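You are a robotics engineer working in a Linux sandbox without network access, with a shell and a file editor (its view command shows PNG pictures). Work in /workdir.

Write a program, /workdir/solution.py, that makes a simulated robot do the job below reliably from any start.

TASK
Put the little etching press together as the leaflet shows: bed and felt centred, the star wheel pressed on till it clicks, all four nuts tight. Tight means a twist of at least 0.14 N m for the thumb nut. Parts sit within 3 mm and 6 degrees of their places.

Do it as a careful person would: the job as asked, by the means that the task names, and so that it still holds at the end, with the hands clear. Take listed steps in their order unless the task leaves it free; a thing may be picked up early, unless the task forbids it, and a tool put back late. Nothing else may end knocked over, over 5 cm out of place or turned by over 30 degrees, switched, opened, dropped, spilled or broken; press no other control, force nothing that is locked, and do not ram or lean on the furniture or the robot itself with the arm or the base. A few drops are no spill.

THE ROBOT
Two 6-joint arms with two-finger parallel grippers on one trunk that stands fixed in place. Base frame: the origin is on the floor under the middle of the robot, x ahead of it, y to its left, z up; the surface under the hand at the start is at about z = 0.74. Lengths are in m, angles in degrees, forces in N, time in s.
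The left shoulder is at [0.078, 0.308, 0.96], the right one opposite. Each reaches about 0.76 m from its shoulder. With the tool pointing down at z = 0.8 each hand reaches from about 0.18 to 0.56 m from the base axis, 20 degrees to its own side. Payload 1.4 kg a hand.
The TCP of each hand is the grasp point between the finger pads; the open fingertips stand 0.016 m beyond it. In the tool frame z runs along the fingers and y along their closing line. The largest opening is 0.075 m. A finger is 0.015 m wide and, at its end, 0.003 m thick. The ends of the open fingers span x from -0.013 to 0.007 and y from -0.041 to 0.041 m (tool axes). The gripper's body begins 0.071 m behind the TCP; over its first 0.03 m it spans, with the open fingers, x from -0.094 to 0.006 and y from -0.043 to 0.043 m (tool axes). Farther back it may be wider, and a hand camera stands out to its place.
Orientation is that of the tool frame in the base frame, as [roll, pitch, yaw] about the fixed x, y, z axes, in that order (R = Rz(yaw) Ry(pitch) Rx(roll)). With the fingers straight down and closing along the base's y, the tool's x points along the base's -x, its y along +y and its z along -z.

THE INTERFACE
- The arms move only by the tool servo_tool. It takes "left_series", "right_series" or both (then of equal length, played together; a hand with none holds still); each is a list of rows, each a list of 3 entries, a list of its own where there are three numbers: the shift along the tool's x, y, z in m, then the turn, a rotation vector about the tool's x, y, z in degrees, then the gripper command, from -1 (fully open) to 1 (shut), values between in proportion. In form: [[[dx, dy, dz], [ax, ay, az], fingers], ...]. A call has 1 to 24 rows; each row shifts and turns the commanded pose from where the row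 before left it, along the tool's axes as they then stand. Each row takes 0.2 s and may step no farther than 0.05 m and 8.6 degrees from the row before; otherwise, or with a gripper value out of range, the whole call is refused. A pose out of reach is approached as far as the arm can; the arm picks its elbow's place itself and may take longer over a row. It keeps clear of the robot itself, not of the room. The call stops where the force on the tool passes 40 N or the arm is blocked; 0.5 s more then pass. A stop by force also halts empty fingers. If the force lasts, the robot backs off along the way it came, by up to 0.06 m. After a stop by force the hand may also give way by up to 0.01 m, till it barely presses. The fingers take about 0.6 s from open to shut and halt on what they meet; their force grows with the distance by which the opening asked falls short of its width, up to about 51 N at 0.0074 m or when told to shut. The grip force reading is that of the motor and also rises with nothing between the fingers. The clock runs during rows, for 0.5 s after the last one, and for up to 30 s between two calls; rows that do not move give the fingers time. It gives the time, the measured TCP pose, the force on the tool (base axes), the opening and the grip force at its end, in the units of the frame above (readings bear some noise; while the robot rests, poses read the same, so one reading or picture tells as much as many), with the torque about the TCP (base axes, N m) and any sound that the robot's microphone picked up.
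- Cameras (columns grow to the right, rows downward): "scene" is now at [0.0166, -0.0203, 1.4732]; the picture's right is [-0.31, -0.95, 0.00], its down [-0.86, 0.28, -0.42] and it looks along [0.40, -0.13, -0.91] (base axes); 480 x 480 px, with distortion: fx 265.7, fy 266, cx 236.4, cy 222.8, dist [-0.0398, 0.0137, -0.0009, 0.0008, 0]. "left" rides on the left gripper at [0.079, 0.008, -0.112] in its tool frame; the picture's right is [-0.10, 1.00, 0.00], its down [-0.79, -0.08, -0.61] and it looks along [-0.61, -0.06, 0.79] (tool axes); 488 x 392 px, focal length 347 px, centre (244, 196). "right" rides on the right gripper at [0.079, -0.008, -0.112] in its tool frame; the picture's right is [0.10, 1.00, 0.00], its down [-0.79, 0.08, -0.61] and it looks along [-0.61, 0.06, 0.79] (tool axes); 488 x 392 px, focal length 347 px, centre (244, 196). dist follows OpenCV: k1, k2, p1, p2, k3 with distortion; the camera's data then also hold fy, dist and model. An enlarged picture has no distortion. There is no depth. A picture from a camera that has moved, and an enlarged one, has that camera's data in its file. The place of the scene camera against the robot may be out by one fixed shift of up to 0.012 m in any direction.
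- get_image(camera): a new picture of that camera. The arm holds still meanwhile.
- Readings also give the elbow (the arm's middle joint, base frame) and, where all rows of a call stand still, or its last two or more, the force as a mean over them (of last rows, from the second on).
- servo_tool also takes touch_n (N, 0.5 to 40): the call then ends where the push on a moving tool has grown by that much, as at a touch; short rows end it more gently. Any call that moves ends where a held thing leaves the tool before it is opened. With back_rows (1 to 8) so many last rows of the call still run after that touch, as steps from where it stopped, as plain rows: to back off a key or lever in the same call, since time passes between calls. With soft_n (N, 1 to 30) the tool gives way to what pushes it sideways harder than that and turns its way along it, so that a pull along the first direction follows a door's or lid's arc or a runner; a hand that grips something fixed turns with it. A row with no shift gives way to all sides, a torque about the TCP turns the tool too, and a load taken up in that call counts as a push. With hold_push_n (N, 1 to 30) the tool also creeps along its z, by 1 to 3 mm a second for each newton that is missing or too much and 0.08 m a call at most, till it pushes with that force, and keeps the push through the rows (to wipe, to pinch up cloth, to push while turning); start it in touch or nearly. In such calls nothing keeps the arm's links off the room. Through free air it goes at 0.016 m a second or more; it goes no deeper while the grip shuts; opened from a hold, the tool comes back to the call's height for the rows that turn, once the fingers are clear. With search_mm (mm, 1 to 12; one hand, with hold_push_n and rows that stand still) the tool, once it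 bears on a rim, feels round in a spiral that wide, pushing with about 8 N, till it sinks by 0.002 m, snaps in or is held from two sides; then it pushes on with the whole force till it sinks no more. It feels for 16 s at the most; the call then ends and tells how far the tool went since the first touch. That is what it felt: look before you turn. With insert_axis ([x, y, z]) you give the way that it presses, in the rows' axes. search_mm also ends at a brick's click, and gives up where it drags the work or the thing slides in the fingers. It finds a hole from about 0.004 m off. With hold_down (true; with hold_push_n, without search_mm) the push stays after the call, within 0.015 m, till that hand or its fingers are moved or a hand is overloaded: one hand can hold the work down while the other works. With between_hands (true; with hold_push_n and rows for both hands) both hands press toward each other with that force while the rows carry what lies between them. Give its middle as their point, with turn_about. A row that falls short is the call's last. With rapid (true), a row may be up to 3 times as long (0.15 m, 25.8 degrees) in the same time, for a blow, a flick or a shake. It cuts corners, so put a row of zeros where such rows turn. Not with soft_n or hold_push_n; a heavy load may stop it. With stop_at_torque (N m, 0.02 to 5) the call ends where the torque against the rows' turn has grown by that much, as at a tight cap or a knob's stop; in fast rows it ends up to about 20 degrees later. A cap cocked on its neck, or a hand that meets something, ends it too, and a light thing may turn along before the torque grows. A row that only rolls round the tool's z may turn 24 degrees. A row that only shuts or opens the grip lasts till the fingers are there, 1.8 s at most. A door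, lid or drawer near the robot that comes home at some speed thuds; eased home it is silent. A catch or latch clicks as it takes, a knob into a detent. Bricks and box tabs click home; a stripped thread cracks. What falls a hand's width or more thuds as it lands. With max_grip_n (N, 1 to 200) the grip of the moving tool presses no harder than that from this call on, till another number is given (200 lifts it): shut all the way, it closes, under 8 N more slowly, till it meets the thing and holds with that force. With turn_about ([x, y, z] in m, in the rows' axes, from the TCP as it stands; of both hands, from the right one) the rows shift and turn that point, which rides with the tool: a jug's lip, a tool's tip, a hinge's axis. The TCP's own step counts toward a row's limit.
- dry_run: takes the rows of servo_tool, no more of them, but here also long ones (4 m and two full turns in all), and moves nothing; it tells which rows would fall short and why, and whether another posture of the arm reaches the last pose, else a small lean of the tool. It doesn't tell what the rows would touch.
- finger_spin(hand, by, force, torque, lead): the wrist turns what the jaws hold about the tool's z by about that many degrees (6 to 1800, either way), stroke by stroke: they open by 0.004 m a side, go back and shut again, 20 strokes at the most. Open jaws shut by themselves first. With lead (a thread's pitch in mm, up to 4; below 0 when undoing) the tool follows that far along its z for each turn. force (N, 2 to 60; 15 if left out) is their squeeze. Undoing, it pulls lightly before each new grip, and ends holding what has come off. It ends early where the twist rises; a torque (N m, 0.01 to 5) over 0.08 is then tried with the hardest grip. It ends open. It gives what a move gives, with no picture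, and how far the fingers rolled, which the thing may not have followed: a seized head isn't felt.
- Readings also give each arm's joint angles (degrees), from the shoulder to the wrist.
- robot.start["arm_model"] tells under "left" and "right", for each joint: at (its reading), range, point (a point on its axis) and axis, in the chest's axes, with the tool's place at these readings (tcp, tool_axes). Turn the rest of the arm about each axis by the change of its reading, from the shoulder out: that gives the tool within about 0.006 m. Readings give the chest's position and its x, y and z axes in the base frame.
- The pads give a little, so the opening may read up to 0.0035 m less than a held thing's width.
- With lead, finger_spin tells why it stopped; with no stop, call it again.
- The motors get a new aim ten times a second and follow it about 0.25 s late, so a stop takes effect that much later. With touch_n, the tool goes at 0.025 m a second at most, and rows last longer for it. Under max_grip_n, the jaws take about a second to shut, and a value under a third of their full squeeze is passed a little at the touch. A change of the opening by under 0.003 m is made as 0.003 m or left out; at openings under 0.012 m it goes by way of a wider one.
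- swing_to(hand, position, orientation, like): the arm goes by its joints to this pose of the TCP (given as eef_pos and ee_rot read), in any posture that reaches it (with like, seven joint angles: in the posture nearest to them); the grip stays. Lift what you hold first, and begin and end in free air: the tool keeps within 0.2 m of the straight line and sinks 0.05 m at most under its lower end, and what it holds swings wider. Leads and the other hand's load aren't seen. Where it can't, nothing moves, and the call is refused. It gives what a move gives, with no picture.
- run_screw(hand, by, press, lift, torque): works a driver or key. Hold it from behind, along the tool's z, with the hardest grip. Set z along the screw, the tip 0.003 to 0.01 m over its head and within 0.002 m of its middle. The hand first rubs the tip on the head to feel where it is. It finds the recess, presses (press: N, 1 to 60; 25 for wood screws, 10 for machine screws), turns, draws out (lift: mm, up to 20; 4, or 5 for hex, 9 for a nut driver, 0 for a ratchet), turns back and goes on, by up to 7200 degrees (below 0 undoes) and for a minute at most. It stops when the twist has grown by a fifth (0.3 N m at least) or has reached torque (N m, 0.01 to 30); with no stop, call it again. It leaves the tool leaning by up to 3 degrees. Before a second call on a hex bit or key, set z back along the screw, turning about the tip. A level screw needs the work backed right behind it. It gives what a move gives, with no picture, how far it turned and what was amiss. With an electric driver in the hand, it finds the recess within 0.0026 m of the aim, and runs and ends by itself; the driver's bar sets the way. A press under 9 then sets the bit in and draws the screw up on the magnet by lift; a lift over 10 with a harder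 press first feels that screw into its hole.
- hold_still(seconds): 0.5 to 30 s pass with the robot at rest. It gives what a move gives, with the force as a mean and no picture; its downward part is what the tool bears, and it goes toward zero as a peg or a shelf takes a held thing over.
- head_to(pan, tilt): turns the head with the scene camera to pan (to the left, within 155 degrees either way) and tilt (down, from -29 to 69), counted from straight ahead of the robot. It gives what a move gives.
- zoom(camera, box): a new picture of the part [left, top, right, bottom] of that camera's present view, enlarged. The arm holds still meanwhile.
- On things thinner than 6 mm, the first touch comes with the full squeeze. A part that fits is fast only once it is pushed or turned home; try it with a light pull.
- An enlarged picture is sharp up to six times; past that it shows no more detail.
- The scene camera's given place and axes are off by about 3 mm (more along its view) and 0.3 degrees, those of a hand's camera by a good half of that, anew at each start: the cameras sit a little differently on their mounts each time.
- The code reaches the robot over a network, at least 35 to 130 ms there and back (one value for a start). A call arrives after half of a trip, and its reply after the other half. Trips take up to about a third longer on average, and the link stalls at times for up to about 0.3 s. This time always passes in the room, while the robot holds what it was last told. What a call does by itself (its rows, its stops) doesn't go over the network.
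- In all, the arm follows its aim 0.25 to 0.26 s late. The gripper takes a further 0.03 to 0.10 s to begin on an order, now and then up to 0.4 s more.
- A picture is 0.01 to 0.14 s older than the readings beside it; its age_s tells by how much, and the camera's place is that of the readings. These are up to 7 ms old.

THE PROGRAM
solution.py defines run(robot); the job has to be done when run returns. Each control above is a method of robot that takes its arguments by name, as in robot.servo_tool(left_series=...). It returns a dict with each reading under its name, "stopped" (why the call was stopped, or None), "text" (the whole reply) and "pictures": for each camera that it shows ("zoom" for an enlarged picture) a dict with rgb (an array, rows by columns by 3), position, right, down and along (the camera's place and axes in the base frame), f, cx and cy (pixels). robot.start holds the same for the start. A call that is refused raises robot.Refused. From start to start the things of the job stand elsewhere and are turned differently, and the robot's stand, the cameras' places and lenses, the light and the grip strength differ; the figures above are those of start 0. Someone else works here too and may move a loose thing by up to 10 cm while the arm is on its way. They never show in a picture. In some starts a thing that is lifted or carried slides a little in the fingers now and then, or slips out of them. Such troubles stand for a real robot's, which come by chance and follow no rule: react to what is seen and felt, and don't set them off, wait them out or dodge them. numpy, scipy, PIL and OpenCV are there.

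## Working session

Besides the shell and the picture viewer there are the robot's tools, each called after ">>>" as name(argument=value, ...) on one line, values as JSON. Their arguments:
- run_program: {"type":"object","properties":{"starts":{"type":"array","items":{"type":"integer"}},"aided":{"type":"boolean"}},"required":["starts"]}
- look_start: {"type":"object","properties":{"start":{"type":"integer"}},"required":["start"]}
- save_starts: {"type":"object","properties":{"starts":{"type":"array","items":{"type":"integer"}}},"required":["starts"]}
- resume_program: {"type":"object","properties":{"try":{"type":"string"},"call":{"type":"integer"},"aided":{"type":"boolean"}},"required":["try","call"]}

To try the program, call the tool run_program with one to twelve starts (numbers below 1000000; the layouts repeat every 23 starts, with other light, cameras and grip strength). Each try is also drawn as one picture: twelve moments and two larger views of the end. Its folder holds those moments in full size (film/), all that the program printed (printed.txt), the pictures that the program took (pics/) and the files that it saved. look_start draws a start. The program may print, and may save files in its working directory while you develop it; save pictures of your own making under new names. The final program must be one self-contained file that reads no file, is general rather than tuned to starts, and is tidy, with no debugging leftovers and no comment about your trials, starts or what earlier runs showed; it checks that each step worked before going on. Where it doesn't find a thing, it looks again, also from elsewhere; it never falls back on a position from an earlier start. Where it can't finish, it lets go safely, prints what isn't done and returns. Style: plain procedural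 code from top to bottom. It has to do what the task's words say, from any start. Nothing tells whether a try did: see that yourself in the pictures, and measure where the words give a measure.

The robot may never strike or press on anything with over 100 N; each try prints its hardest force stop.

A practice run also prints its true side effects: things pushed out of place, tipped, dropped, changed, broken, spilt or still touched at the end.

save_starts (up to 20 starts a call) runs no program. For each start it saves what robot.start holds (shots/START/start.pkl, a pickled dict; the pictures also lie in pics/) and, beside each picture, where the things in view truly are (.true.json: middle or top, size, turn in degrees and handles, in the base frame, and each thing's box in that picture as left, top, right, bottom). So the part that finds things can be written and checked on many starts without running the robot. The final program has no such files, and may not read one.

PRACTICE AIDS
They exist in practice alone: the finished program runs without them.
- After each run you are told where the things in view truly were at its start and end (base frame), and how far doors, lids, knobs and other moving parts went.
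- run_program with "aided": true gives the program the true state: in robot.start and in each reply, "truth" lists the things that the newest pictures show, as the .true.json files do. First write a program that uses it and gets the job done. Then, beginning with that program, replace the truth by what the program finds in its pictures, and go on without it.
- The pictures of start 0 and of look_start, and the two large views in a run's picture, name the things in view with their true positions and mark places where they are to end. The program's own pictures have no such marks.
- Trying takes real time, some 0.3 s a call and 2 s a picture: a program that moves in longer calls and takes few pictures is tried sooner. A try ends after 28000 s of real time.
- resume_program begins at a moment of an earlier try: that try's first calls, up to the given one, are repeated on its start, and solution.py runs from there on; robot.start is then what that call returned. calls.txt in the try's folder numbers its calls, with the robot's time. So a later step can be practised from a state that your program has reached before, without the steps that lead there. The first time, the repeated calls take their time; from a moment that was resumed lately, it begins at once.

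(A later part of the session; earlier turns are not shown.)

```bash
cd /workdir && cat src/55*.py src/65*.py
```

```text
# ---------------------------------------------------------------- finding things

# Colours as the logarithms of red over green and of blue over green, with the table's colour as the anchor.
TINTS = dict(green=[(-0.14, -0.14), (-0.14, -0.25)], wood=[(0.15, -0.25), (0.22, -0.33)],
             blue=[(-0.25, 0.3), (-0.15, 0.2)], red=[(1.1, -0.15), (0.85, -0.1)], brown=[(0.47, -0.22)],
             brass=[(0.26, -0.62), (0.4, -0.9), (0.05, -0.55)], grey=[(0, 0.03), (0.03, -0.04)])
TINT_NAMES = list(TINTS) + ['white', 'black']
LOOKS = dict(base='blue', cheek='blue brass', bed='brown', bridge='red', felt='white', guide='white grey',
             drive='grey white', top='black grey', wheel='black grey white red', block='brass', nut='brass')

# The ways that a part may lie: a turn about x, then about y.
RESTS = dict(base=[(0, 0)], cheek=[(0, 0), (90, 0), (0, 90), (180, 0)], bed=[(0, 0), (90, 0)], felt=[(0, 0)],
             wheel=[(0, 0)], drive=[(0, 0)], top=[(0, 0), (90, 0)], guide=[(0, 0)], bridge=[(0, 0), (90, 0)],
             block=[(0, 0), (180, 0), (90, 0), (0, 90)], nut=[(0, 0), (180, 0), (90, 15)])


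def rests(kind):
    return [turn(X, a) @ turn(Y, b) for a, b in RESTS[kind]]


def tints(view):
    """The name (as an index) of each pixel's colour."""
    light = np.log(view.smooth + 4)
    colour = np.stack([light[..., 0] - light[..., 1], light[..., 2] - light[..., 1], light.mean(2)], -1)
    greenish = (colour[..., 0] < -0.07) & (colour[..., 1] < -0.04)
    if greenish.mean() > 0.03:
        colour -= np.median(colour[greenish], axis=0) - [-0.14, -0.14, 0]
    else:
        colour[..., 2] -= np.median(colour[..., 2])
    index = np.argmin([np.min([(colour[..., 0] - a) ** 2 + (colour[..., 1] - b) ** 2 for a, b in samples], axis=0)
                       for samples in TINTS.values()], axis=0)
    name = TINT_NAMES.index
    index[(index == name('grey')) & (colour[..., 2] > 0.2)] = name('white')
    index[(index == name('grey')) & (colour[..., 2] < -0.5)] = name('black')
    index[(index == name('wood')) & (view.smooth[..., 1] > 228)] = name('brass')
    return index


def tinted(view, names):
    if not hasattr(view, 'tints'):
        view.tints = tints(view)
    return np.isin(view.tints, [TINT_NAMES.index(name) for name in names.split()]).astype(np.uint8)


def on_plane(view, uv, height):
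    """The points at a height that pixels show."""
    C = where(view.camera)
    rays = np.c_[(np.atleast_2d(uv) - view.centre) / view.f, np.ones(len(np.atleast_2d(uv)))] @ C[:3, :3].T
    return spot(C) + rays * (height - C[2, 3]) / np.minimum(rays[:, 2:], -0.05)


def ground(points):
    """The height of the table or board under each point."""
    height = np.full(points.shape[:-1], TABLE)
    for board in world.boards:
        local = apply(inverse(where(board)), points)
        height[(np.abs(local[..., :2]) < board.shape.high[:2]).all(-1)] = TABLE + BOARD
    return height


def inside_table(points):
    """How far points are inside the table's rim."""
    return -(points[..., :2] @ world.table[:, :2].T + world.table[:, 2]).max(-1)


def grounded(shape, T):
    """The pose T let down (or lifted) until the shape touches the table or a board."""
    points = apply(T, shape.probes)
    return shift(-(points[..., 2] - ground(points)).min(-1)[..., None] * Z) @ T


def silhouette(solids, T, view, low=(0, 0), size=None, scale=1.0):
    """The mask of convex solids at T in a view, or in a scaled cut of it."""
    mask = np.zeros((view.size if size is None else size)[::-1], np.uint8)
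    M = inverse(where(view.camera)) @ T
    for corners in solids:
        uv = ((pixels(view, apply(M, corners)) - low) * scale - 0.5).clip(-4000, 8000)
        cv2.fillConvexPoly(mask, cv2.convexHull((uv * 8).astype(np.int32)), 1, shift=3)
    return mask


def blobs(mask, least):
    """The boxes (corner, size) and areas of the mask's patches of at least so many pixels."""
    count, labels, stats, _ = cv2.connectedComponentsWithStats(mask)
    return [(stats[i, :2], stats[i, 2:4], labels == i) for i in range(1, count) if stats[i, 4] >= least]


def guesses(kind, view, mask, corner, size):
    """Ratings and poses in which a part's outline matches the mask within a box: a few for each way to lie."""
    shape = SHAPES[kind]
    middle = (shape.low + shape.high) / 2
    ways = rests(kind) + [turn(X, a) for a in (25, 50) if kind == 'nut']
    yaws = turn(Z, np.arange(0, 360, 10))
    poses = np.concatenate([yaws @ way for way in ways]) @ shift(-middle)
    for _ in range(2):
        centres = spot(poses, middle)
        places = on_plane(view, np.tile(corner + size / 2, (len(poses), 1)), np.maximum(centres[:, 2:], TABLE))
        poses = grounded(shape, shift(places - centres) @ poses)
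    uv = pixels(view, apply(inverse(where(view.camera)) @ poses, shape.corners))
    half = np.abs(uv - corner - size / 2).max() + 6
    scale = min(1.0, 36 / half)
    low, span = corner + size / 2 - half, np.full(2, int(2 * half * scale))
    pad = np.ceil(np.maximum(size - 0.7 * np.ptp(uv, axis=1).min(0), 12) * scale / 2).astype(int)
    cut = cv2.warpAffine(cv2.blur(mask.astype(np.float32), (int(1 / scale) | 1,) * 2),
                         np.c_[np.eye(2) * scale, pad - (low - 0.5) * scale - 0.5], tuple((span + 2 * pad).tolist()))
    chosen = []
    for group in poses.reshape(len(ways), -1, 4, 4):
        rated = []
        for T in group:
            inside = silhouette(shape.solids, T, view, low, span, scale).astype(np.float32)
            band = cv2.dilate(inside, np.ones((5, 5))) - inside
            match = cv2.matchTemplate(cut, inside / (inside.sum() + 1) - 0.8 * band / (band.sum() + 1), cv2.TM_CCORR)
            _, rating, _, at = cv2.minMaxLoc(match)
            there = on_plane(view, corner + size / 2 + (at - pad) / scale, spot(T, middle)[2])[0]
            rated.append((rating, shift(there - spot(T, middle)) @ T))
        kept = []
        for rating, T in sorted(rated, key=lambda pair: -pair[0])[:16]:
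            if len(kept) < 3 and not any(alike(kind, T, B, 6, 14) for _, B in kept):
                kept.append((rating, grounded(shape, T)))
        chosen += kept
    chosen.sort(key=lambda pair: -pair[0])
    return [pair for pair in chosen if pair[0] > max(0.3, chosen[0][0] - 0.2)]


def twins(kind, A, B):
    """The poses that look the same as A; round parts are spun to come as near as they can to B."""
    if kind in ('guide', 'top', 'drive', 'nut'):
        flips = np.array([A] if kind in ('drive', 'nut') else [A, A @ turn(Z, 180)])
        spins = flips[:, None] @ (turn(Z, np.arange(0, 360, 30)) if kind == 'nut' else turn(Y, np.arange(0, 360, 2)))
        fits = (spins[..., :3, :3] * B[:3, :3]).sum((-1, -2))
        return spins[np.arange(len(flips)), fits.argmax(1)]
    turns = turn(Z, [0, 90, 180, 270] if kind == 'wheel' else [0, 180])
    if kind in ('bed', 'felt', 'bridge'):
        turns = np.concatenate([turns, turns @ turn(X, 180)])
    return A @ turns


def nearest_twin(kind, A, B):
    options = twins(kind, A, B)
    return options[(options[:, :3, :3] * B[:3, :3]).sum((1, 2)).argmax()]


def alike(kind, A, B, mm, degrees):
    miss = between(nearest_twin(kind, A, B), B)
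    return norm(miss[:3]) < mm and norm(miss[3:]) < degrees


def colour_share(part, T, view):
    """How much of the visible outline of a part at T has the part's colours."""
    uv = pixels(view, apply(inverse(where(view.camera)) @ T, part.shape.corners))
    low, high = uv.min(0).clip(0, view.size - 1).astype(int), uv.max(0).clip(1, view.size).astype(int)
    size = np.maximum(high - low, 1)
    inside = silhouette(part.shape.solids, T, view, low, size)
    for shape, B, _ in screens(part, view)[len(world.boards):]:
        if not in_sight(apply(T, part.shape.probes), spot(where(view.camera)), [(shape, B, 1.0)]).all():
            inside &= 1 - silhouette(shape.solids, B, view, low, size)
    mask = tinted(view, LOOKS[part.kind])[low[1]:low[1] + size[1], low[0]:low[0] + size[0]]
    return (mask & inside).sum() / (inside.sum() + 1)


def lying(kind, T):
    """The nearest pose in which a part lies flat, and how many degrees that is away."""
    if kind in ('guide', 'top', 'drive') and abs(T[2, 1]) < 0.7:
        ups = [T[:3, :3].T @ unit(Z - T[:3, 1] * T[2, 1])]
    else:
        ups = [A[:3, :3].T @ Z for rest in rests(kind) for A in twins(kind, rest, T)]
    tilt = min((swing(T[:3, :3] @ up, Z) for up in ups), key=norm)
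    return grounded(SHAPES[kind], nudge(T, np.r_[0, 0, 0, tilt])), norm(tilt)


def identify(part, view, poses):
    """The best fit of a part from these poses; it lies flat unless a tilt fits clearly better."""
    best = Record(quality=0.0)
    things = screens(part, view)
    raised_by = SLEEPER / 2 * (part.kind in ('bed', 'felt', 'bridge'))
    for flat in (True, False):
        for T in [T for T in poses if not flat or lying(part.kind, T)[1] < 1][:8 if part.shape.radius < 45 else 3]:
            depth = np.r_[unit(spot(T) - spot(where(view.camera))), 0, 0, 0]
            H = depth @ sway(view.camera, spot(T))
            sigmas = six((2, 1 + raised_by), (0.5, 5)) if flat else six((2, 3), (12, 6))
            cov = np.outer(depth, depth) * (H @ world.cov @ H) + np.diag(sigmas ** 2)
            found = fit(part.shape, shift(raised_by * Z) @ T, cov, view, things, 2)
            if found.score and found.score > best.quality:
                share = min(1, colour_share(part, found.T, view) / 0.8)
                found.quality, found.flat = (found.score - 0.04 * (not flat)) * np.sqrt(share), flat
                best = max(best, found, key=lambda f: f.quality)
        if best.quality > 0.76:
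            break
    return best


def register(part, view, found):
    """Take a part to lie where it was found."""
    eye, T = spot(where(view.camera)), found.T
    raised_by = SLEEPER / 2 * (part.kind in ('bed', 'felt', 'bridge'))
    for _ in range(2):
        resting = lying(part.kind, T)[0] if found.flat else grounded(part.shape, T)
        way = spot(T) - eye
        T = shift(way * (resting[2, 3] + raised_by - T[2, 3]) / way[2]) @ T
    restart(part, T, six(2, 1.5))
    part.found = True
    again = try_fit(part, view)
    restart(part, T, six((30, 0.3 + raised_by if found.flat else 3), 10))
    if again.score:
        learn(part, view, again)
    if found.flat:
        assume(part, lying(part.kind, part.T)[0], six(1e3, (0.05 if part is world.base else 0.3, 1e3)))


def unexplained(view, names):
    """The pixels of these colours that no known thing accounts for."""
    mask = tinted(view, names)
    known = [(part.shape.solids, where(part)) for part in world.parts if part.found]
    for solids, T in known + [([thing.footprint], np.eye(4)) for thing in world.fixtures]:
        if (apply(inverse(where(view.camera)) @ T, np.concatenate(solids))[:, 2] > 10).all():
            mask &= 1 - cv2.dilate(silhouette(solids, T, view), np.ones((3, 3), np.uint8))
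    return mask


def leads(view, kinds):
    """For each patch of the colours of these kinds and each kind, the guesses; the most promising come first."""
    mask = unexplained(view, LOOKS[kinds[0]])
    result = []
    for corner, size, patch in blobs(opened(cv2.morphologyEx(mask, cv2.MORPH_CLOSE, np.ones((3, 3))), 3), 60):
        place = on_plane(view, corner + size / 2, TABLE + 10)[0]
        per_mm = view.f / norm(place - spot(where(view.camera)))
        for kind in kinds:
            extent = np.sort(SHAPES[kind].high - SHAPES[kind].low) * per_mm
            big_enough = patch.sum() > (0.08 if kind == 'wheel' else 0.2) * extent[1:].prod()
            if big_enough and size.max() < extent[2] * 3 + 60 * per_mm and inside_table(place) > -12:
                result.append((kind, guesses(kind, view, mask, corner, size)))
    return sorted((lead for lead in result if lead[1]), key=lambda lead: -lead[1][0][0])


def search(view, parts, least=0.58):
    """Find as many as possible of these parts in a view."""
    for colours in dict.fromkeys(LOOKS.values()):
        wanted = [part for part in parts if not part.found and LOOKS[part.kind] == colours]
        while wanted:
            examples, finds = {part.kind: part for part in wanted}, []
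            for kind, rated in leads(view, list(examples)):
                if len(examples) > 1 or sum(found.quality > 0.7 for _, found in finds) < len(wanted):
                    finds.append((kind, identify(examples[kind], view, [T for _, T in rated])))
            for kind, found in sorted(finds, key=lambda pair: -pair[1].quality):
                free = [part for part in wanted if part.kind == kind and not part.found]
                if free and found.quality > least and not any(
                        part.found and norm(spot(where(part)) - spot(found.T)) < 14 for part in wanted):
                    register(free[0], view, found)
                    free[0].quality = found.quality
            wanted = [part for part in wanted if not part.found] if any(part.found for part in wanted) else []


def mosaic(tiles, f=1200):
    """One view made of enlarged views from the same place, matched in brightness."""
    spans = np.array([[-tile.centre * f / tile.f, (tile.size - tile.centre) * f / tile.f] for tile in tiles])
    low = np.floor(spans[:, 0].min(0))
    rgb = np.zeros((*np.ceil(spans[:, 1].max(0) - low).astype(int)[::-1], 3), np.uint8)
    for tile, (a, b) in zip(tiles, spans - low):
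        i, j = np.ceil(a + 2).astype(int), np.floor(b - 2).astype(int)
        M = np.c_[np.eye(2) * f / tile.f, a - i + 0.5 * f / tile.f - 0.5]
        new = cv2.warpAffine(tile.rgb, M, tuple((j - i).tolist()), flags=cv2.INTER_CUBIC).astype(np.float32)
        old = rgb[i[1]:j[1], i[0]:j[0]]
        shared = (old.min(2) > 20) & (old.max(2) < 240) & (new.max(2) < 240)
        gain = np.median(old[shared] / np.maximum(new[shared], 1)) if shared.sum() > 200 else 1
        old[:] = (new * gain).clip(0, 255)
    return make_view(tiles[0].camera, rgb, f, -low)


def panorama(points):
    """A sharp view from the head of all the area that the points span."""
    camera = world.scene
    uv = plain_pixels(camera, points).clip(0, camera.size - 1)
    cells = np.unique(((uv - uv.min(0)) // 88).astype(int), axis=0) * 88 + uv.min(0)
    cells = cells[np.argsort(norm(cells + 44 - uv.mean(0)))]
    return mosaic([zoom(camera, corner - 4, corner + 92) for corner in cells])


def hull_on_plane(view, patch, height):
    contours = cv2.findContours(patch.astype(np.uint8), cv2.RETR_EXTERNAL, cv2.CHAIN_APPROX_SIMPLE)[0]
    corners = cv2.approxPolyDP(cv2.convexHull(np.concatenate(contours)), 1.5, True)[:, 0] + 0.5
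    return on_plane(view, corners, height)


def opened(mask, size):
    return cv2.morphologyEx(mask, cv2.MORPH_OPEN, np.ones((size, size), np.uint8))


def map_table(view):
    """Find the table's rim and the boards on it."""
    top = sum(patch for _, _, patch in blobs(opened(tinted(view, 'green'), 7), 30000))
    world.rim = hull_on_plane(view, top, TABLE)
    world.table = ConvexHull(world.rim[:, :2]).equations
    world.boards = []
    for _, _, patch in blobs(opened(tinted(view, 'wood'), 7), 20000):
        centre, sides, yaw = cv2.minAreaRect(hull_on_plane(view, patch, TABLE + BOARD)[:, :2].astype(np.float32))
        if inside_table(np.array(centre)) > min(sides) / 2 > 40:
            T, tries = shift([*centre, TABLE]) @ turn(Z, yaw), []
            for a, b in np.round(np.array(sides) / 10) * 5 + list(itertools.product((0, -5, 5), repeat=2)):
                shape = make_shape([box(-a, a, -b, b, 0, BOARD)], 4)
                found = fit(shape, T, np.diag(six((4, 1), (0.05, 1)) ** 2), view, screens(None, view))
                tries.append((found.score, Record(shape=shape, T=found.T if found.score > 0.35 else T, on=None)))
            board = max(tries, key=lambda pair: pair[0])[1]
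            board.T = shift([*spot(board.T)[:2], TABLE]) @ turn(Z, np.arctan2(board.T[1, 0], board.T[0, 0]) / RAD)
            world.boards.append(board)


def map_clutter(view, names, least):
    """Take all large things of these colours that stand on the table, and are no parts, as obstacles."""
    mask = unexplained(view, names) & cv2.erode(silhouette([world.rim], np.eye(4), view), np.ones((21, 21)))
    for shape, T, _ in screens(None, view)[-8:]:
        mask &= 1 - cv2.dilate(silhouette(shape.solids, T, view), np.ones((41, 41)))
    for board in world.boards:
        mask &= 1 - silhouette(board.shape.solids, where(board), view)
    for _, _, patch in blobs(opened(cv2.morphologyEx(mask, cv2.MORPH_CLOSE, np.ones((5, 5))), 11), 4000):
        rim = hull_on_plane(view, patch, TABLE)
        area = cv2.contourArea(rim[:, :2].astype(np.float32))
        if area > least and inside_table(rim).max() > 80:
            shape = make_shape([prism(rim[:, :2], TABLE, TABLE + min(0.004 * area, 280))], 50)
            world.fixtures.append(Record(shape=shape, T=np.eye(4), on=None, found=True, footprint=rim))


# ---------------------------------------------------------------- getting to know the place

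# A hand's camera sees best this far above its axis, clear of the fingers.
ABOVE_FINGERS = 13


def parts_of(kind):
    return [part for part in world.parts if part.kind == kind]


def overview():
    """A sharp view from the head of all that the arms can reach."""
    return panorama(np.array(list(itertools.product(range(230, 811, 29), range(-640, 621, 30), (740, 860))), float))


def survey():
    """Find the table, the parts and whatever else stands about."""
    for kind in LOOKS:
        for _ in SEATS.get(kind, [None]):
            world.parts.append(add_body(np.eye(4), six(1, 1), kind=kind, shape=SHAPES[kind], found=False,
                                        seated=False, number=None))
    world.base, world.red = world.parts[0], np.zeros((2, 2))
    for arm in world.arms:
        park(arm)
    view = world.overview = overview()
    map_table(view)
    search(view, world.parts[:3])
    map_clutter(view, 'white grey black', 25000)
    search(view, world.parts)
    map_clutter(view, 'blue red brown brass grey white black', 5000)
    note_red_mark(view)


def note_red_mark(view):
    """Count the red and all visible pixels at the two places where the base's mark may be."""
    T, C = where(world.base), where(view.camera)
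    for count, side in zip(world.red, (-1, 1)):
        points = apply(T, np.array([[x, side * 51, z] for x in range(-24, 25, 3) for z in (5, 6.5, 8)]))
        facing = side * T[:3, 1] @ unit(spot(C) - points[0])
        uv = pixels(view, apply(inverse(C), points)).astype(int)
        seen = in_sight(points, spot(C), screens(world.base, view)) & ((uv >= 0) & (uv < view.size)).all(1)
        count += max(facing - 0.1, 0) * np.array([tinted(view, 'red brown')[uv[seen, 1], uv[seen, 0]].sum(), seen.sum()])


def settle_red_side():
    """Turn the base's frame so that its red mark is on the side of -y; say whether that is certain."""
    votes = 3 * world.red[:, 0] - world.red[:, 1]
    if votes[1] > votes[0]:
        world.base.T, world.red = world.base.T @ turn(Z, 180), world.red[::-1].copy()
    return abs(votes[0] - votes[1]) > 8


def heading_to(arm, point):
    way = point - SHOULDER * [1, arm.side, 1]
    return np.arctan2(way[..., 1], way[..., 0]) / RAD


def vantage(arm, point, distance, aside=0.0, pitch=0.0, room=25):
    """A free pose of the tool whose camera looks at a point, as near as can be to the distance and turn asked."""
    changes = np.array(list(itertools.product((0, 30, 60, 100, 150), range(-60, 61, 15), range(-50, 51, 10))), float)
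    changes = changes[np.argsort(norm(changes * [0.4, 0.6, 1]))]
    tools = pointing(heading_to(arm, point) + aside + changes[:, 1], pitch + changes[:, 2])
    cameras = tools @ arm.camera.T @ turn(X, ABOVE_FINGERS)
    tools = shift(point - (distance + changes[:, :1]) * cameras[:, :3, 2] - spot(cameras)) @ tools
    tools = tools[leeway(arm, tools) > 6][:150]
    free = np.flatnonzero(room_along(arm, solve(arm, tools), room + 1) > room) if len(tools) else []
    if not len(free):
        raise Trouble(f'no place for the {arm.name} hand to look from')
    return tools[free[0]]


def calibrate(arm):
    """Learn an arm's errors by looking at the base and at the parts around it from several sides."""
    good = 0
    for distance, aside, pitch in ((330, 0, 0), (260, 45, 15), (260, -45, -10), (300, 20, 25), (300, -20, 10)):
        travel(arm, vantage(arm, spot(where(world.base), 60 * Z), distance, aside, pitch, 30 if good else 60))
        view = world.view = zoom(arm.camera, np.zeros(2), arm.camera.size)
        if sight(world.base, view):
            good += 1
            note_red_mark(view)
            for part in world.parts[1:]:
                if part.found and try_fit(part, view).amount > 60:
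                    sight(part, view, 0.62)
        if good == 3:
            return
    raise Trouble(f'the {arm.name} hand does not see the base')


def missing():
    return [part for part in world.parts if not part.found]


def review(view):
    """Check that the loose parts in a view are where they are thought to be, and search it for the lost ones."""
    for part in world.parts:
        if part.found and part.on is None:
            whole = edge_samples(part.shape, where(part), view, where(view.camera), []).weights.sum()
            if whole > 30 and not sight(part, view) and part.last.amount > 0.6 * whole and in_view(part, view):
                part.found = False
    search(view, world.parts)


def in_view(part, view):
    uv = pixels(view, apply(inverse(where(view.camera)) @ where(part), part.shape.corners))
    return ((uv > 0) & (uv < view.size)).all() and view.rgb[uv[:, 1].astype(int), uv[:, 0].astype(int)].max(1).all()


def find_missing():
    """Look for lost parts: from the head where they last were, then everywhere, then with the hands."""
    if not missing():
        return
    for arm in world.arms:
        park(arm)
    places = [spot(where(part)) for part in missing() if where(part)[2, 3] > 0]
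    if places:
        around = np.array(list(itertools.product(range(-130, 131, 26), range(-130, 131, 26), [TABLE])), float)
        review(panorama(np.concatenate([around + place * [1, 1, 0] for place in places])))
    if missing():
        review(overview())
    places += [spot(where(thing)) for thing in [world.base] + world.boards]
    for place, aside in itertools.product(places, (30, -30)):
        for arm in sorted(world.arms, key=lambda arm: -arm.side * place[1]):
            if missing() and not arm.load:
                try:
                    travel(arm, vantage(arm, np.r_[place[:2], TABLE], 300, aside, -10, 40))
                except Trouble:
                    continue
                review(zoom(arm.camera, np.zeros(2), arm.camera.size))
                park(arm)


def get_ready():
    """Find everything, and learn the errors of both arms."""
    survey()
    for arm in world.arms:
        use(arm)
        calibrate(arm)
    settle_red_side()
    map_table(world.overview)
```

```bash
cd /workdir && cat src/60*.py src/70*.py
```

```text
# ---------------------------------------------------------------- room to move

TRUNK = make_shape([box(-80, 110, -560, 560, 700, 900), box(0, 145, -170, 170, 700, 920), rod(900 * Z, 1500 * Z, 55)]
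                   + [rod([60, 300 * s, low], [60, 300 * s, high], radius)
                      for s in SIGNS for low, high, radius in ((760, 880, 102), (880, 1010, 72))], 50)


def other(arm):
    return world.arms[arm is world.arms[0]]


def carried(arm):
    """The part in a hand, with all that is mounted on it."""
    return [part for part in world.parts if arm.load and arm.load in (part, part.on)]


def obstacles(arm, without=()):
    """The shapes and poses of all that an arm has to keep clear of, but for the table."""
    bodies = [part for part in world.parts if part.found and part not in carried(arm)] + world.boards + world.fixtures
    things = [(body.shape, where(body)) for body in bodies if body not in without]
    second = other(arm)
    things += [(gripper_shape(round(second.opening)), second.tool)] + limbs(second, true_joints(second))
    return things + [(TRUNK, np.eye(4))]


def apart(shape, poses, second, T, most):
    """How far a shape at each of the poses is from a second shape at T, up to most."""
    result = np.full(len(poses), float(most))
    M = inverse(T) @ poses
    centres = spot(M, (shape.low + shape.high) / 2)
    outside = np.maximum(second.low - centres, centres - second.high).clip(0)
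    near = np.flatnonzero(norm(outside) < norm(shape.high - shape.low) / 2 + most)
    for batch in np.array_split(near, len(near) // 200 + 1) if len(near) else ():
        result[batch] = np.minimum(gap(second, apply(M[batch], shape.corners), most).min(1),
                                   gap(shape, apply(inverse(M[batch]), second.probes), most).min(1))
    return result


def clearance(shape, poses, things, most=15):
    """How far a shape at each of the poses is from the table and from the things, up to most."""
    result = np.minimum(apply(poses, shape.corners)[..., 2].min(1) - TABLE, most)
    for second, T in things:
        alive = np.flatnonzero(result > -3)
        result[alive] = np.minimum(result[alive], apart(shape, poses[alive], second, T, most))
    return result


def leeway(arm, tools):
    """How many degrees the joints keep from their ends at these poses of the tool."""
    u = solve(arm, tools)
    read = u - arm.error[0]
    bend = np.minimum(u, read)[..., 2] - STRAIGHT
    return np.minimum(np.minimum(read - LOWEST, HIGHEST - read).min(-1), (bend - 10) / 2)


def room_along(arm, joints, most=25, with_load=True):
    """The clearance of the gripper, of what it holds and of the wrist at each of the joint angles."""
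    tools, things = forward(arm, joints), obstacles(arm)
    room = clearance(gripper_shape(round(max(arm.opening, opening_of(arm.fingers)))), tools, things, most)
    if arm.load and with_load:
        room = np.minimum(room, clearance(arm.load.shape, tools @ arm.load.T, things, most))
    for shape, poses in limbs(arm, joints)[1:]:
        room = np.minimum(room, clearance(shape, poses, things[-5:-1], most))
    return room


def joint_line(arm, a, b):
    """Joint angles from a to b in steps that each fit a row."""
    travel = norm(np.diff(spot(forward(arm, np.linspace(a, b, 7))), axis=0)).max() * 6
    count = int(max(travel / 22, np.abs(b - a)[[0, 4, 5]].sum() / 7.5, np.abs(b - a).max() / 7.5)) + 1
    return np.linspace(a, b, count + 1)[1:]


def raised(arm, tool, height):
    """Joint angles for about this pose but higher up, leaning outward and drawn in as far as that needs."""
    out = unit((spot(tool) - SHOULDER * [1, arm.side, 1]) * [1, 1, 0])
    options = np.array([nudge(tool, np.r_[height * Z - back * out, np.cross(out, Z) * lean])
                        for back, lean in sorted(itertools.product((0, 15, 30, 60, 90), (0, 6, 12, 20, 30)), key=sum)])
    good = np.flatnonzero(leeway(arm, options) > 3)
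    return solve(arm, options[good[0]]) if len(good) else None


def route(arm, goal):
    """Joint angles along a free way from where the arm is to a pose of the tool."""
    start, end = true_joints(arm), solve(arm, goal)
    wanted = min(22.0, max(6.0, 0.4 * norm(spot(goal) - spot(arm.tool))))
    at_ends = room_along(arm, np.array([start, end])) - 0.5

    def shortfall(vias):
        stops = [start] + [via for via in vias if via is not None] + [end]
        joints = np.concatenate([joint_line(arm, a, b) for a, b in zip(stops, stops[1:])])
        tips = spot(forward(arm, joints))
        needed = np.minimum(wanted, np.minimum(at_ends[0] + 0.3 * norm(tips - spot(arm.tool)),
                                               at_ends[1] + 0.3 * norm(tips - spot(goal))))
        room = room_along(arm, joints)
        return (needed - room).max() + 100 * (room.min() < min(1, at_ends.min())), joints

    top = max(spot(arm.tool)[2], spot(goal)[2])
    plans = [[]] + [[raised(arm, T, up + level * (top - spot(T)[2])) for T in (arm.tool, goal)]
                    for up, level in ((30, 0), (30, 1), (70, 1), (120, 1), (170, 1))]
    dice = np.random.default_rng(0)
    for _ in range(30):
        ups = [raised(arm, T, dice.uniform(20, 170)) for T in (arm.tool, goal)]
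        middle = (start + end) / 2 + dice.normal(size=6) * [12, 12, 12, 12, 12, 20] - [0, 20, 0, 0, 0, 0]
        plans.append([ups[0], middle.clip(LOWEST + 8, HIGHEST - 8), ups[1]])
    best = (np.inf, None)
    for vias in plans:
        best = min(best, shortfall(vias), key=lambda tried: tried[0])
        if best[0] <= 0:
            break
    if best[0] > 10:
        raise Trouble(f'no free way for the {arm.name} arm')
    return best[1]


# ---------------------------------------------------------------- moving

STICTION = np.array([0.17, 0.3, 0.25, 0.5, 0.5, 0.3])


def opening_of(fingers):
    return (1 - fingers) / 2 * WIDEST


def note_reply(reply):
    for arm in world.arms:
        note_joints(arm, solve(arm, tool_reading(reply, arm)))
        arm.opening = reply[arm.name + '_opening'] * 1000
        arm.force = np.array(reply.get(arm.name + '_mean force', reply[arm.name + '_force']))
        arm.torque = np.array(reply[arm.name + '_torque'])
    world.clicks += any('heard' in line and ('snap' in line or 'click' in line) for line in reply['text'].splitlines())
    return reply


def row_between(A, B, fingers):
    step = between(np.eye(4), inverse(A) @ B)
    return [(step[:3] / 1000).tolist(), step[3:].tolist(), float(fingers)]


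def nearest_on(path, T):
    """The pose along a path that is nearest to T."""
    shares = np.linspace(0, 1, 21)[:, None]
    poses = np.concatenate([nudge(A, between(A, B) * shares) for A, B in zip(path, path[1:])])
    return poses[norm(between(poses, T)).argmin()]


def servo(aims, **options):
    """Send arms (aims holds pairs of an arm and poses, as the robot reads them) on; say if they were stopped."""
    for first in range(0, len(aims[0][1]), 24):
        paths = [(arm, [arm.aim] + list(poses[first:first + 24])) for arm, poses in aims]
        series = {arm.name + '_series': [row_between(A, B, arm.fingers) for A, B in zip(path, path[1:])]
                  for arm, path in paths}
        reply = world.robot.servo_tool(**series, **options)
        stopped = reply['stopped'] or ('fell short' if 'short' in reply['text'] else None)
        for arm, path in paths:
            if not stopped and len(path) > 5:
                for u in solve(arm, np.array(path[1:-3])) + arm.read - solve(arm, arm.aim):
                    note_joints(arm, u)
            if stopped and "row's line" in stopped:
                arm.aim = nearest_on(path, tool_reading(reply, arm))
            else:
                arm.aim = tool_reading(reply, arm) if stopped or 'hold_push_n' in options else path[-1]
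        note_reply(reply)
        for arm, _ in paths:
            if arm.load and arm.load is not world.base and arm.opening < arm.gripped - 6:
                lose_load(arm)
        if stopped:
            return stopped
    return None


def lose_load(arm):
    """Note that the part has slipped out of the fingers."""
    part, arm.load = arm.load, None
    restart(part, where(part), six(30, 30))
    part.found = False
    raise Trouble(f'the {part.kind} slipped out of the {arm.name} hand')


def aims_for(arm, joints):
    """The poses to send so that the joints truly come to these angles."""
    play = np.clip(arm.play + (joints[-1] - joints[max(0, len(joints) - 4)]) / PLAY, -1, 1) if len(joints) > 1 else \
        np.clip(arm.play + (joints[-1] - true_joints(arm)) / PLAY, -1, 1)
    return forward(arm, joints - joint_error(arm, joints, play))


def in_rows(arm, poses):
    """The poses with as many in between as the size of a row calls for."""
    result = [arm.aim]
    for T in poses:
        A, step = result[-1], between(result[-1], T)
        count = int(max(norm(step[:3]) / 45, norm(step[3:]) / 8.4)) + 1
        result += list(nudge(A, step * np.arange(1, count + 1)[:, None] / count))
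    return result[1:]


def travel(arm, goal):
    """Bring the tool to a pose by a free way."""
    for _ in range(3):
        poses = in_rows(arm, aims_for(arm, route(arm, goal)))
        stopped = servo([(arm, poses + poses[-1:])])
        if not stopped:
            arm.aim = nudge(arm.aim, 0.3 * between(arm.aim, forward(arm, arm.read)))
            return
    raise Trouble(f'the {arm.name} arm was held up: {stopped}')


def line_of(arm, goal, step):
    """The poses to send for a straight move to goal; they keep the present lead of the aim over the arm."""
    way = between(arm.tool, goal)
    count = int(max(norm(way[:3]) / step, norm(way[3:]) / min(step, 6))) + 1
    joints = solve(arm, nudge(arm.tool, way * np.arange(1, count + 1)[:, None] / count))
    return in_rows(arm, nudge(aims_for(arm, joints), between(forward(arm, arm.read), arm.aim)))


def slide(arm, goal, step=10.0, **options):
    """Move the tool straight to a pose, by so many mm a row; say if it was stopped."""
    poses = line_of(arm, goal, step)
    return servo([(arm, poses + poses[-1:])], **options)


def steer(arm, goal, within=0.8, tries=2):
    """Make small moves until the tool is at a pose, as far as the joint readings can tell."""
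    for _ in range(tries):
        miss = between(arm.tool, goal)
        if norm(miss[:3]) < within and norm(miss[3:]) < 2 * within:
            break
        slide(arm, goal)


def plan_run_up(arm, goal, out):
    """How to come to a pose from a direction so that each joint takes up its friction and play the same way each time."""
    back = solve(arm, shift(10 * out) @ goal) - solve(arm, goal)
    sides = np.where(back < 0, -1, 1)
    return Record(back=sides * np.maximum(np.abs(back), 3 * STICTION + 2 * PLAY), lead=-sides * STICTION, count=0)


def arrive(arm, goal, run_up):
    """Back off and come to a pose, learning how far the joints trail their aims; return by how many mm it is missed."""
    joints = solve(arm, goal) + run_up.back * np.array([1, 1, 0.7, 0.45, 0.25, 0.1, 0, 0])[:, None]
    readings = joints - joint_error(arm, joints, -np.sign(run_up.back))
    servo([(arm, in_rows(arm, forward(arm, readings + run_up.lead)))])
    run_up.count += 1
    aimed = solve(arm, arm.aim)
    arm.aim = forward(arm, aimed - (aimed - arm.read - run_up.lead) / min(run_up.count, 2))
    return norm(between(arm.tool, goal)[:2])


def set_fingers(arm, opening, **options):
    arm.fingers = float(np.clip(1 - 2 * opening / WIDEST, -1, 1))
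    return servo([(arm, [arm.aim])], **options)


def pointing(heading, pitch=0.0):
    """The tool pointing down with its camera behind it, then leaning ahead by pitch and turned to a heading."""
    return turn(Z, heading) @ turn(Y, 180 - np.asarray(pitch))


def park(arm):
    """Take an arm out of the way, to its own side."""
    goal = shift([200, 500 * arm.side, 1010]) @ pointing(40 * arm.side, 10)
    if norm(spot(arm.tool) - spot(goal)) > 30:
        travel(arm, goal)


# ---------------------------------------------------------------- choosing grasps

# How far out from its seat a part first meets the press, and how far out it may be let go.
ENTRY = dict(cheek=139, guide=13, drive=85, bed=55, felt=45, top=40, block=19, bridge=18, nut=8, wheel=13)
DROPS = dict(drive=(0, 18, 22, 26, 30, 34, 38), top=(0, 3, 6), felt=(0, 2, 4), bed=(0, 2), block=(0, 3, 6), guide=(0, 3, 6), nut=(9,))
ROLLERS = ('guide', 'top', 'drive')
SKEWS = np.array([(0, 0), (8, 0), (-8, 0), (0, 8), (0, -8), (7, 7), (7, -7), (-7, 7), (-7, -7), (16, 0), (-16, 0)])


def sites(kind):
    """Where a part may be pinched, but for its symmetries: the middle, the closing line, the width and a cost."""
    if kind == 'base':
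        return [([78, y * s, z], axis, width, 0) for s in SIGNS for z in (48, 56)
                for y, axis, width in ((35, Y, 9.8), (35, X, 17), (39, X, 17))]
    if kind == 'cheek':
        return [([22.75, 0, z], X, 32.5, 0) for z in (104, 98)] + [([18, 0, z], Y, 16, 2) for z in (100, 60)]
    if kind in ROLLERS:
        return [([0, y, 0], X, 14 if kind == 'guide' else 30, abs(y) / 10) for y in (0, 8, -8)[:2 + (kind == 'drive')]]
    if kind == 'wheel':
        return [([0, 0, z], unit([1, 1, 0]), 22, abs(z - 26) / 3) for z in (28, 26)]
    if kind in ('bed', 'felt'):
        half = SHAPES[kind].high
        return [([x, 0, 0], Y, 2 * half[1], x / 30) for x in (0, 50, 56, 62, 75, 88) if x < half[0] - 7]
    if kind == 'bridge':
        return [([x, 0, z], Y, 16, x / 8 + z / 2) for x in (0, 12) for z in (0, 2)] + [([0, y, 0], Z, 10, 1) for y in (0, 4)]
    if kind == 'block':
        return [([x, 0, z], Y, 23, x / 4 + abs(z - 6) / 6) for x in (0, 4) for z in (9, 5, 0)] + \
            [([0, y, z], X, 20, 2) for y in (0, 9) for z in (10, 5, 0)] + [([0, 0, 0], Z, 28, 1)]
    return [([0, 0, z], turn(Z, 15)[:3, 0], 23.2, abs(z - 2) / 3) for z in (2, 4)]


@functools.cache
def grasps(kind):
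    """The poses of the tool in a part's frame with which it can be held, with their depths, widths and costs."""
    found = []
    for centre, axis, width, cost in sites(kind):
        a = across(axis)[0]
        around = frame(np.array(centre, float), a, axis, np.cross(a, axis)) @ turn(Y, np.arange(0, 360, 10))
        around = np.concatenate([around, around @ turn(Z, 180)])
        around = around[around[:, 2, 2] < 0] if kind in ROLLERS else around
        for depth, shallowness in ((15, 6), (12, 1.2), (8, 0), (2, 0.2)):
            tools = around @ shift([0.4 * (16 - depth) - 1, 0, -depth])
            free = apart(gripper_shape(round(width + 6)), tools, SHAPES[kind], np.eye(4), 3) > 1.8
            found += [(tool, depth, width, cost + shallowness) for tool in tools[free]]
    return Record(**dict(zip(('poses', 'depths', 'widths', 'costs'), map(np.array, zip(*found)))))


def symmetries(kind, fine=False):
    """All turns of a part that leave it as it is; with fine, all after which it sits in its seat just as well."""
    if kind in ROLLERS:
        spins = turn(Y, np.arange(0, 360, 10))
        return spins if kind == 'drive' else np.concatenate([spins, turn(Z, 180) @ spins])
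    if kind == 'nut' or kind == 'wheel' and fine:
        return turn(Z, np.arange(0, 360, 15 if fine else 30))
    return twins(kind, np.eye(4), None)


def way_out(kind):
    """The direction in which a part comes off the press, in the base's frame."""
    return -Y if kind == 'wheel' else Z


def reach_cost(arm, tools, moves=()):
    """A cost for tool poses (infinite if they are out of reach) that also have to be reached after the moves."""
    lean = angle_between(tools[..., :3, 2], -Z)
    margin = np.zeros(lean.shape)
    near = lean < 80
    for move in [0 * Z, *moves]:
        if near.any():
            now = leeway(arm, shift(np.broadcast_to(move, lean.shape + (3,))[near]) @ tools[near])
            margin[near] = np.where(margin[near] > 0, np.minimum(margin[near], now), now)
            near = margin > 2
    return np.where(near, 0.03 * (16 - margin).clip(0) ** 2 + (lean / 35) ** 2, np.inf)


def room_cost(tools, widths, things, moves):
    """A cost for how near the open gripper comes to things at these poses and after the moves."""
    cost = np.zeros(len(tools))
    for width in np.unique(widths.round()):
        some = np.flatnonzero(widths.round() == width)
        shape = gripper_shape(int(min(width + 7, WIDEST)))
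        room = clearance(shape, tools[some], things, 7)
        for move in moves:
            free = room > 1
            room[free] = np.minimum(room[free], clearance(shape, shift(move) @ tools[some[free]], things, 7))
        cost[some] = np.where(room > 1, 0.25 * (7 - room) ** 2, np.inf)
    return cost


def ground_cost(tools, widths):
    """A cost for how near the fingertips come to the table or a board."""
    offsets = [spot(tools, [x, 0, 16]) + s * (widths[..., None] / 2 + 5) * tools[..., :3, 1] for x in (-5, 7) for s in SIGNS]
    room = np.min([tips[..., 2] - ground(tips) for tips in offsets], axis=0)
    return np.where(room > 0.8, 0.25 * (7 - room).clip(0) ** 2, np.inf)


def cheapest(costs, count):
    """The indices of so many of the least finite costs."""
    order = np.argsort(costs, axis=None, kind='stable')[:count]
    return order[np.isfinite(costs.flat[order])]


def picks(arm, part, T, costs, enough=12):
    """The best ways to take a part that lies at T, with these costs for its grasps; skewed ones if need be."""
    options, things, found = grasps(part.kind), obstacles(arm, [part]), []
    usable = np.flatnonzero(np.isfinite(costs))
    pivots = shift(options.depths[usable, None] * Z)
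    for skews in (SKEWS[:1], SKEWS[1:] if part.kind not in ROLLERS + ('base', 'cheek') else SKEWS[:0]):
        if not len(usable) or not len(skews) or found and min(pick.own for pick in found) < 9:
            break
        square = symmetries(part.kind)[:, None] @ options.poses[usable]
        holds = square @ pivots @ turn(np.c_[skews[:, 0], 0 * skews[:, 0], skews[:, 1]])[:, None, None] @ inverse(pivots)
        skew, _, which = np.indices(holds.shape[:3]).reshape(3, -1)
        holds, square = holds.reshape(-1, 4, 4), np.broadcast_to(square, holds.shape).reshape(-1, 4, 4)
        widths = options.widths[usable[which]] + norm(skews[skew]) / 2
        own = reach_cost(arm, T @ holds, [30 * Z]) + norm(skews[skew]) / 3
        rough = own + costs[usable[which]] + ground_cost(T @ holds, widths)
        count = len(found)
        for batch in np.array_split(cheapest(rough, 1200), 12):
            room = room_cost(T @ holds[batch], widths[batch], things, [15 * Z, 35 * Z])
            for i, extra in zip(batch, room):
                if extra < np.inf and apart(gripper_shape(round(widths[i] + 6)), shift(np.arange(0, 91, 6)[:, None] * Z)
                                            @ T @ holds[i], part.shape, T, 3).min() > 0.8:
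                    found.append(Record(cost=own[i] + costs[usable[which[i]]] + extra, own=own[i] + extra, arm=arm,
                                        index=usable[which[i]], hold=holds[i], square=square[i], span=widths[i],
                                        width=options.widths[usable[which[i]]]))
            if len(found) >= count + enough:
                break
    return sorted(found, key=lambda pick: pick.cost)


def entry_cost(kind, tools, widths, things, out):
    """The costs of the room that the gripper has on its way to these poses at a seat, and the heights to let go at."""
    costs, drops = np.full(len(tools), np.inf), np.zeros(len(tools))
    todo = np.arange(len(tools))
    for drop in DROPS.get(kind, [0]):
        moves = [(ENTRY[kind] + 15 - drop) * share * out for share in (0.3, 0.65, 1)]
        cost = room_cost(shift(drop * out) @ tools[todo], widths[todo], things, moves) + drop / 3
        better = cost < costs[todo]
        costs[todo[better]], drops[todo[better]] = cost[better], drop
        todo = todo[costs[todo] > drop / 3 + 2]
    return costs, drops


@functools.cache
def ways(kind, number):
    """The poses of the tool in the base's frame that bring a part to a seat, with their grasps and costs."""
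    B, options = shift((TABLE + FEET) * Z), grasps(kind)
    order = list(SEATS)
    things = [(SHAPES['base'], B), (make_shape([box(-400, 400, -400, 400, 0, BOARD + 6)], 400), shift(TABLE * Z))]
    things += [(SWEPT_WHEEL if other_kind == 'wheel' else SHAPES[other_kind], B @ seat)
               for other_kind in order[:order.index(kind) + 1] for i, seat in enumerate(SEATS[other_kind])
               if (other_kind, i) != (kind, number)]
    tools = (SEATS[kind][number] @ symmetries(kind, True))[:, None] @ options.poses
    steep = tools[..., 2, 2] < -dict(nut=0.76, wheel=0.4).get(kind, 0.55)
    tools, index = tools[steep], np.nonzero(steep)[1]
    costs = entry_cost(kind, B @ tools, options.widths[index], things, way_out(kind))[0]
    good = np.isfinite(costs)
    return Record(tools=tools[good], index=index[good], costs=costs[good])


def about_rod(tools, angle):
    """Poses of the tool at a nut, in the base's frame, turned clockwise about the nut's rod."""
    rods = shift(np.sign(spot(tools)) * [*RODS[0], 0])
    return rods @ turn(Z, -np.asarray(angle)) @ inverse(rods) @ tools


def work_cost(arm, kind, B, tools, stroke=60):
    """A cost for reaching these poses of the tool at a seat, with the base at B; a nut is also turned from there."""
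    out = (B[..., :3, :3] @ way_out(kind)) * (ENTRY[kind] + 12)
    if kind != 'nut':
        return reach_cost(arm, B @ tools, [out])
    return sum(reach_cost(arm, B @ about_rod(tools, stroke * share), [out]) for share in (0, 0.5, 1))


def seat_costs(arm, kind, number, B):
    """For each grasp, the cost of taking a part to a seat with it."""
    way, costs = ways(kind, number), np.full(len(grasps(kind).costs), np.inf)
    np.minimum.at(costs, way.index, way.costs + work_cost(arm, kind, B, way.tools))
    return costs + grasps(kind).costs + (brace_costs(other(arm), B).min() if kind == 'wheel' else 0)


def seat_plan(arm, part, number, hold, width):
    """The best turn in its seat for a part that is held so, and the height to let go at; or None."""
    B, seats = where(world.base), SEATS[part.kind][number] @ symmetries(part.kind, True)
    costs = work_cost(arm, part.kind, B, seats @ hold)
    near = cheapest(costs, 40)
    room, drops = entry_cost(part.kind, B @ seats[near] @ hold, np.full(len(near), width), obstacles(arm, [part]),
                             B[:3, :3] @ way_out(part.kind))
    for i in cheapest(costs[near] + room, 1):
        return Record(seat=seats[near[i]], drop=drops[i], cost=costs[near[i]] + room[i])


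def direct_picks(part, number, T):
    """The ways to take a part from the pose T straight to a seat, the best first."""
    found = [pick for arm in world.arms for pick in picks(arm, part, T, seat_costs(arm, part.kind, number, where(world.base)))]
    return sorted(found, key=lambda pick: pick.cost)


# With the fingers a little open, the second hand holds the press down by the cheek next to the wheel.
BRACE_OPENING = 22


@functools.cache
def braces():
    """The poses of the tool, in the base's frame, that hold the press down, and how far they lean."""
    leans = np.array([0, 10, 20, 30] * 2)
    return shift([0, -38, 124]) @ turn(X, -leans) @ pointing(np.repeat([0, 180], 4) + 90) @ shift([-1, 0, -16]), leans


def brace_costs(arm, B):
    tools, leans = braces()
    return reach_cost(arm, B[..., None, :, :] @ tools, [40 * Z]) + leans / 15
```

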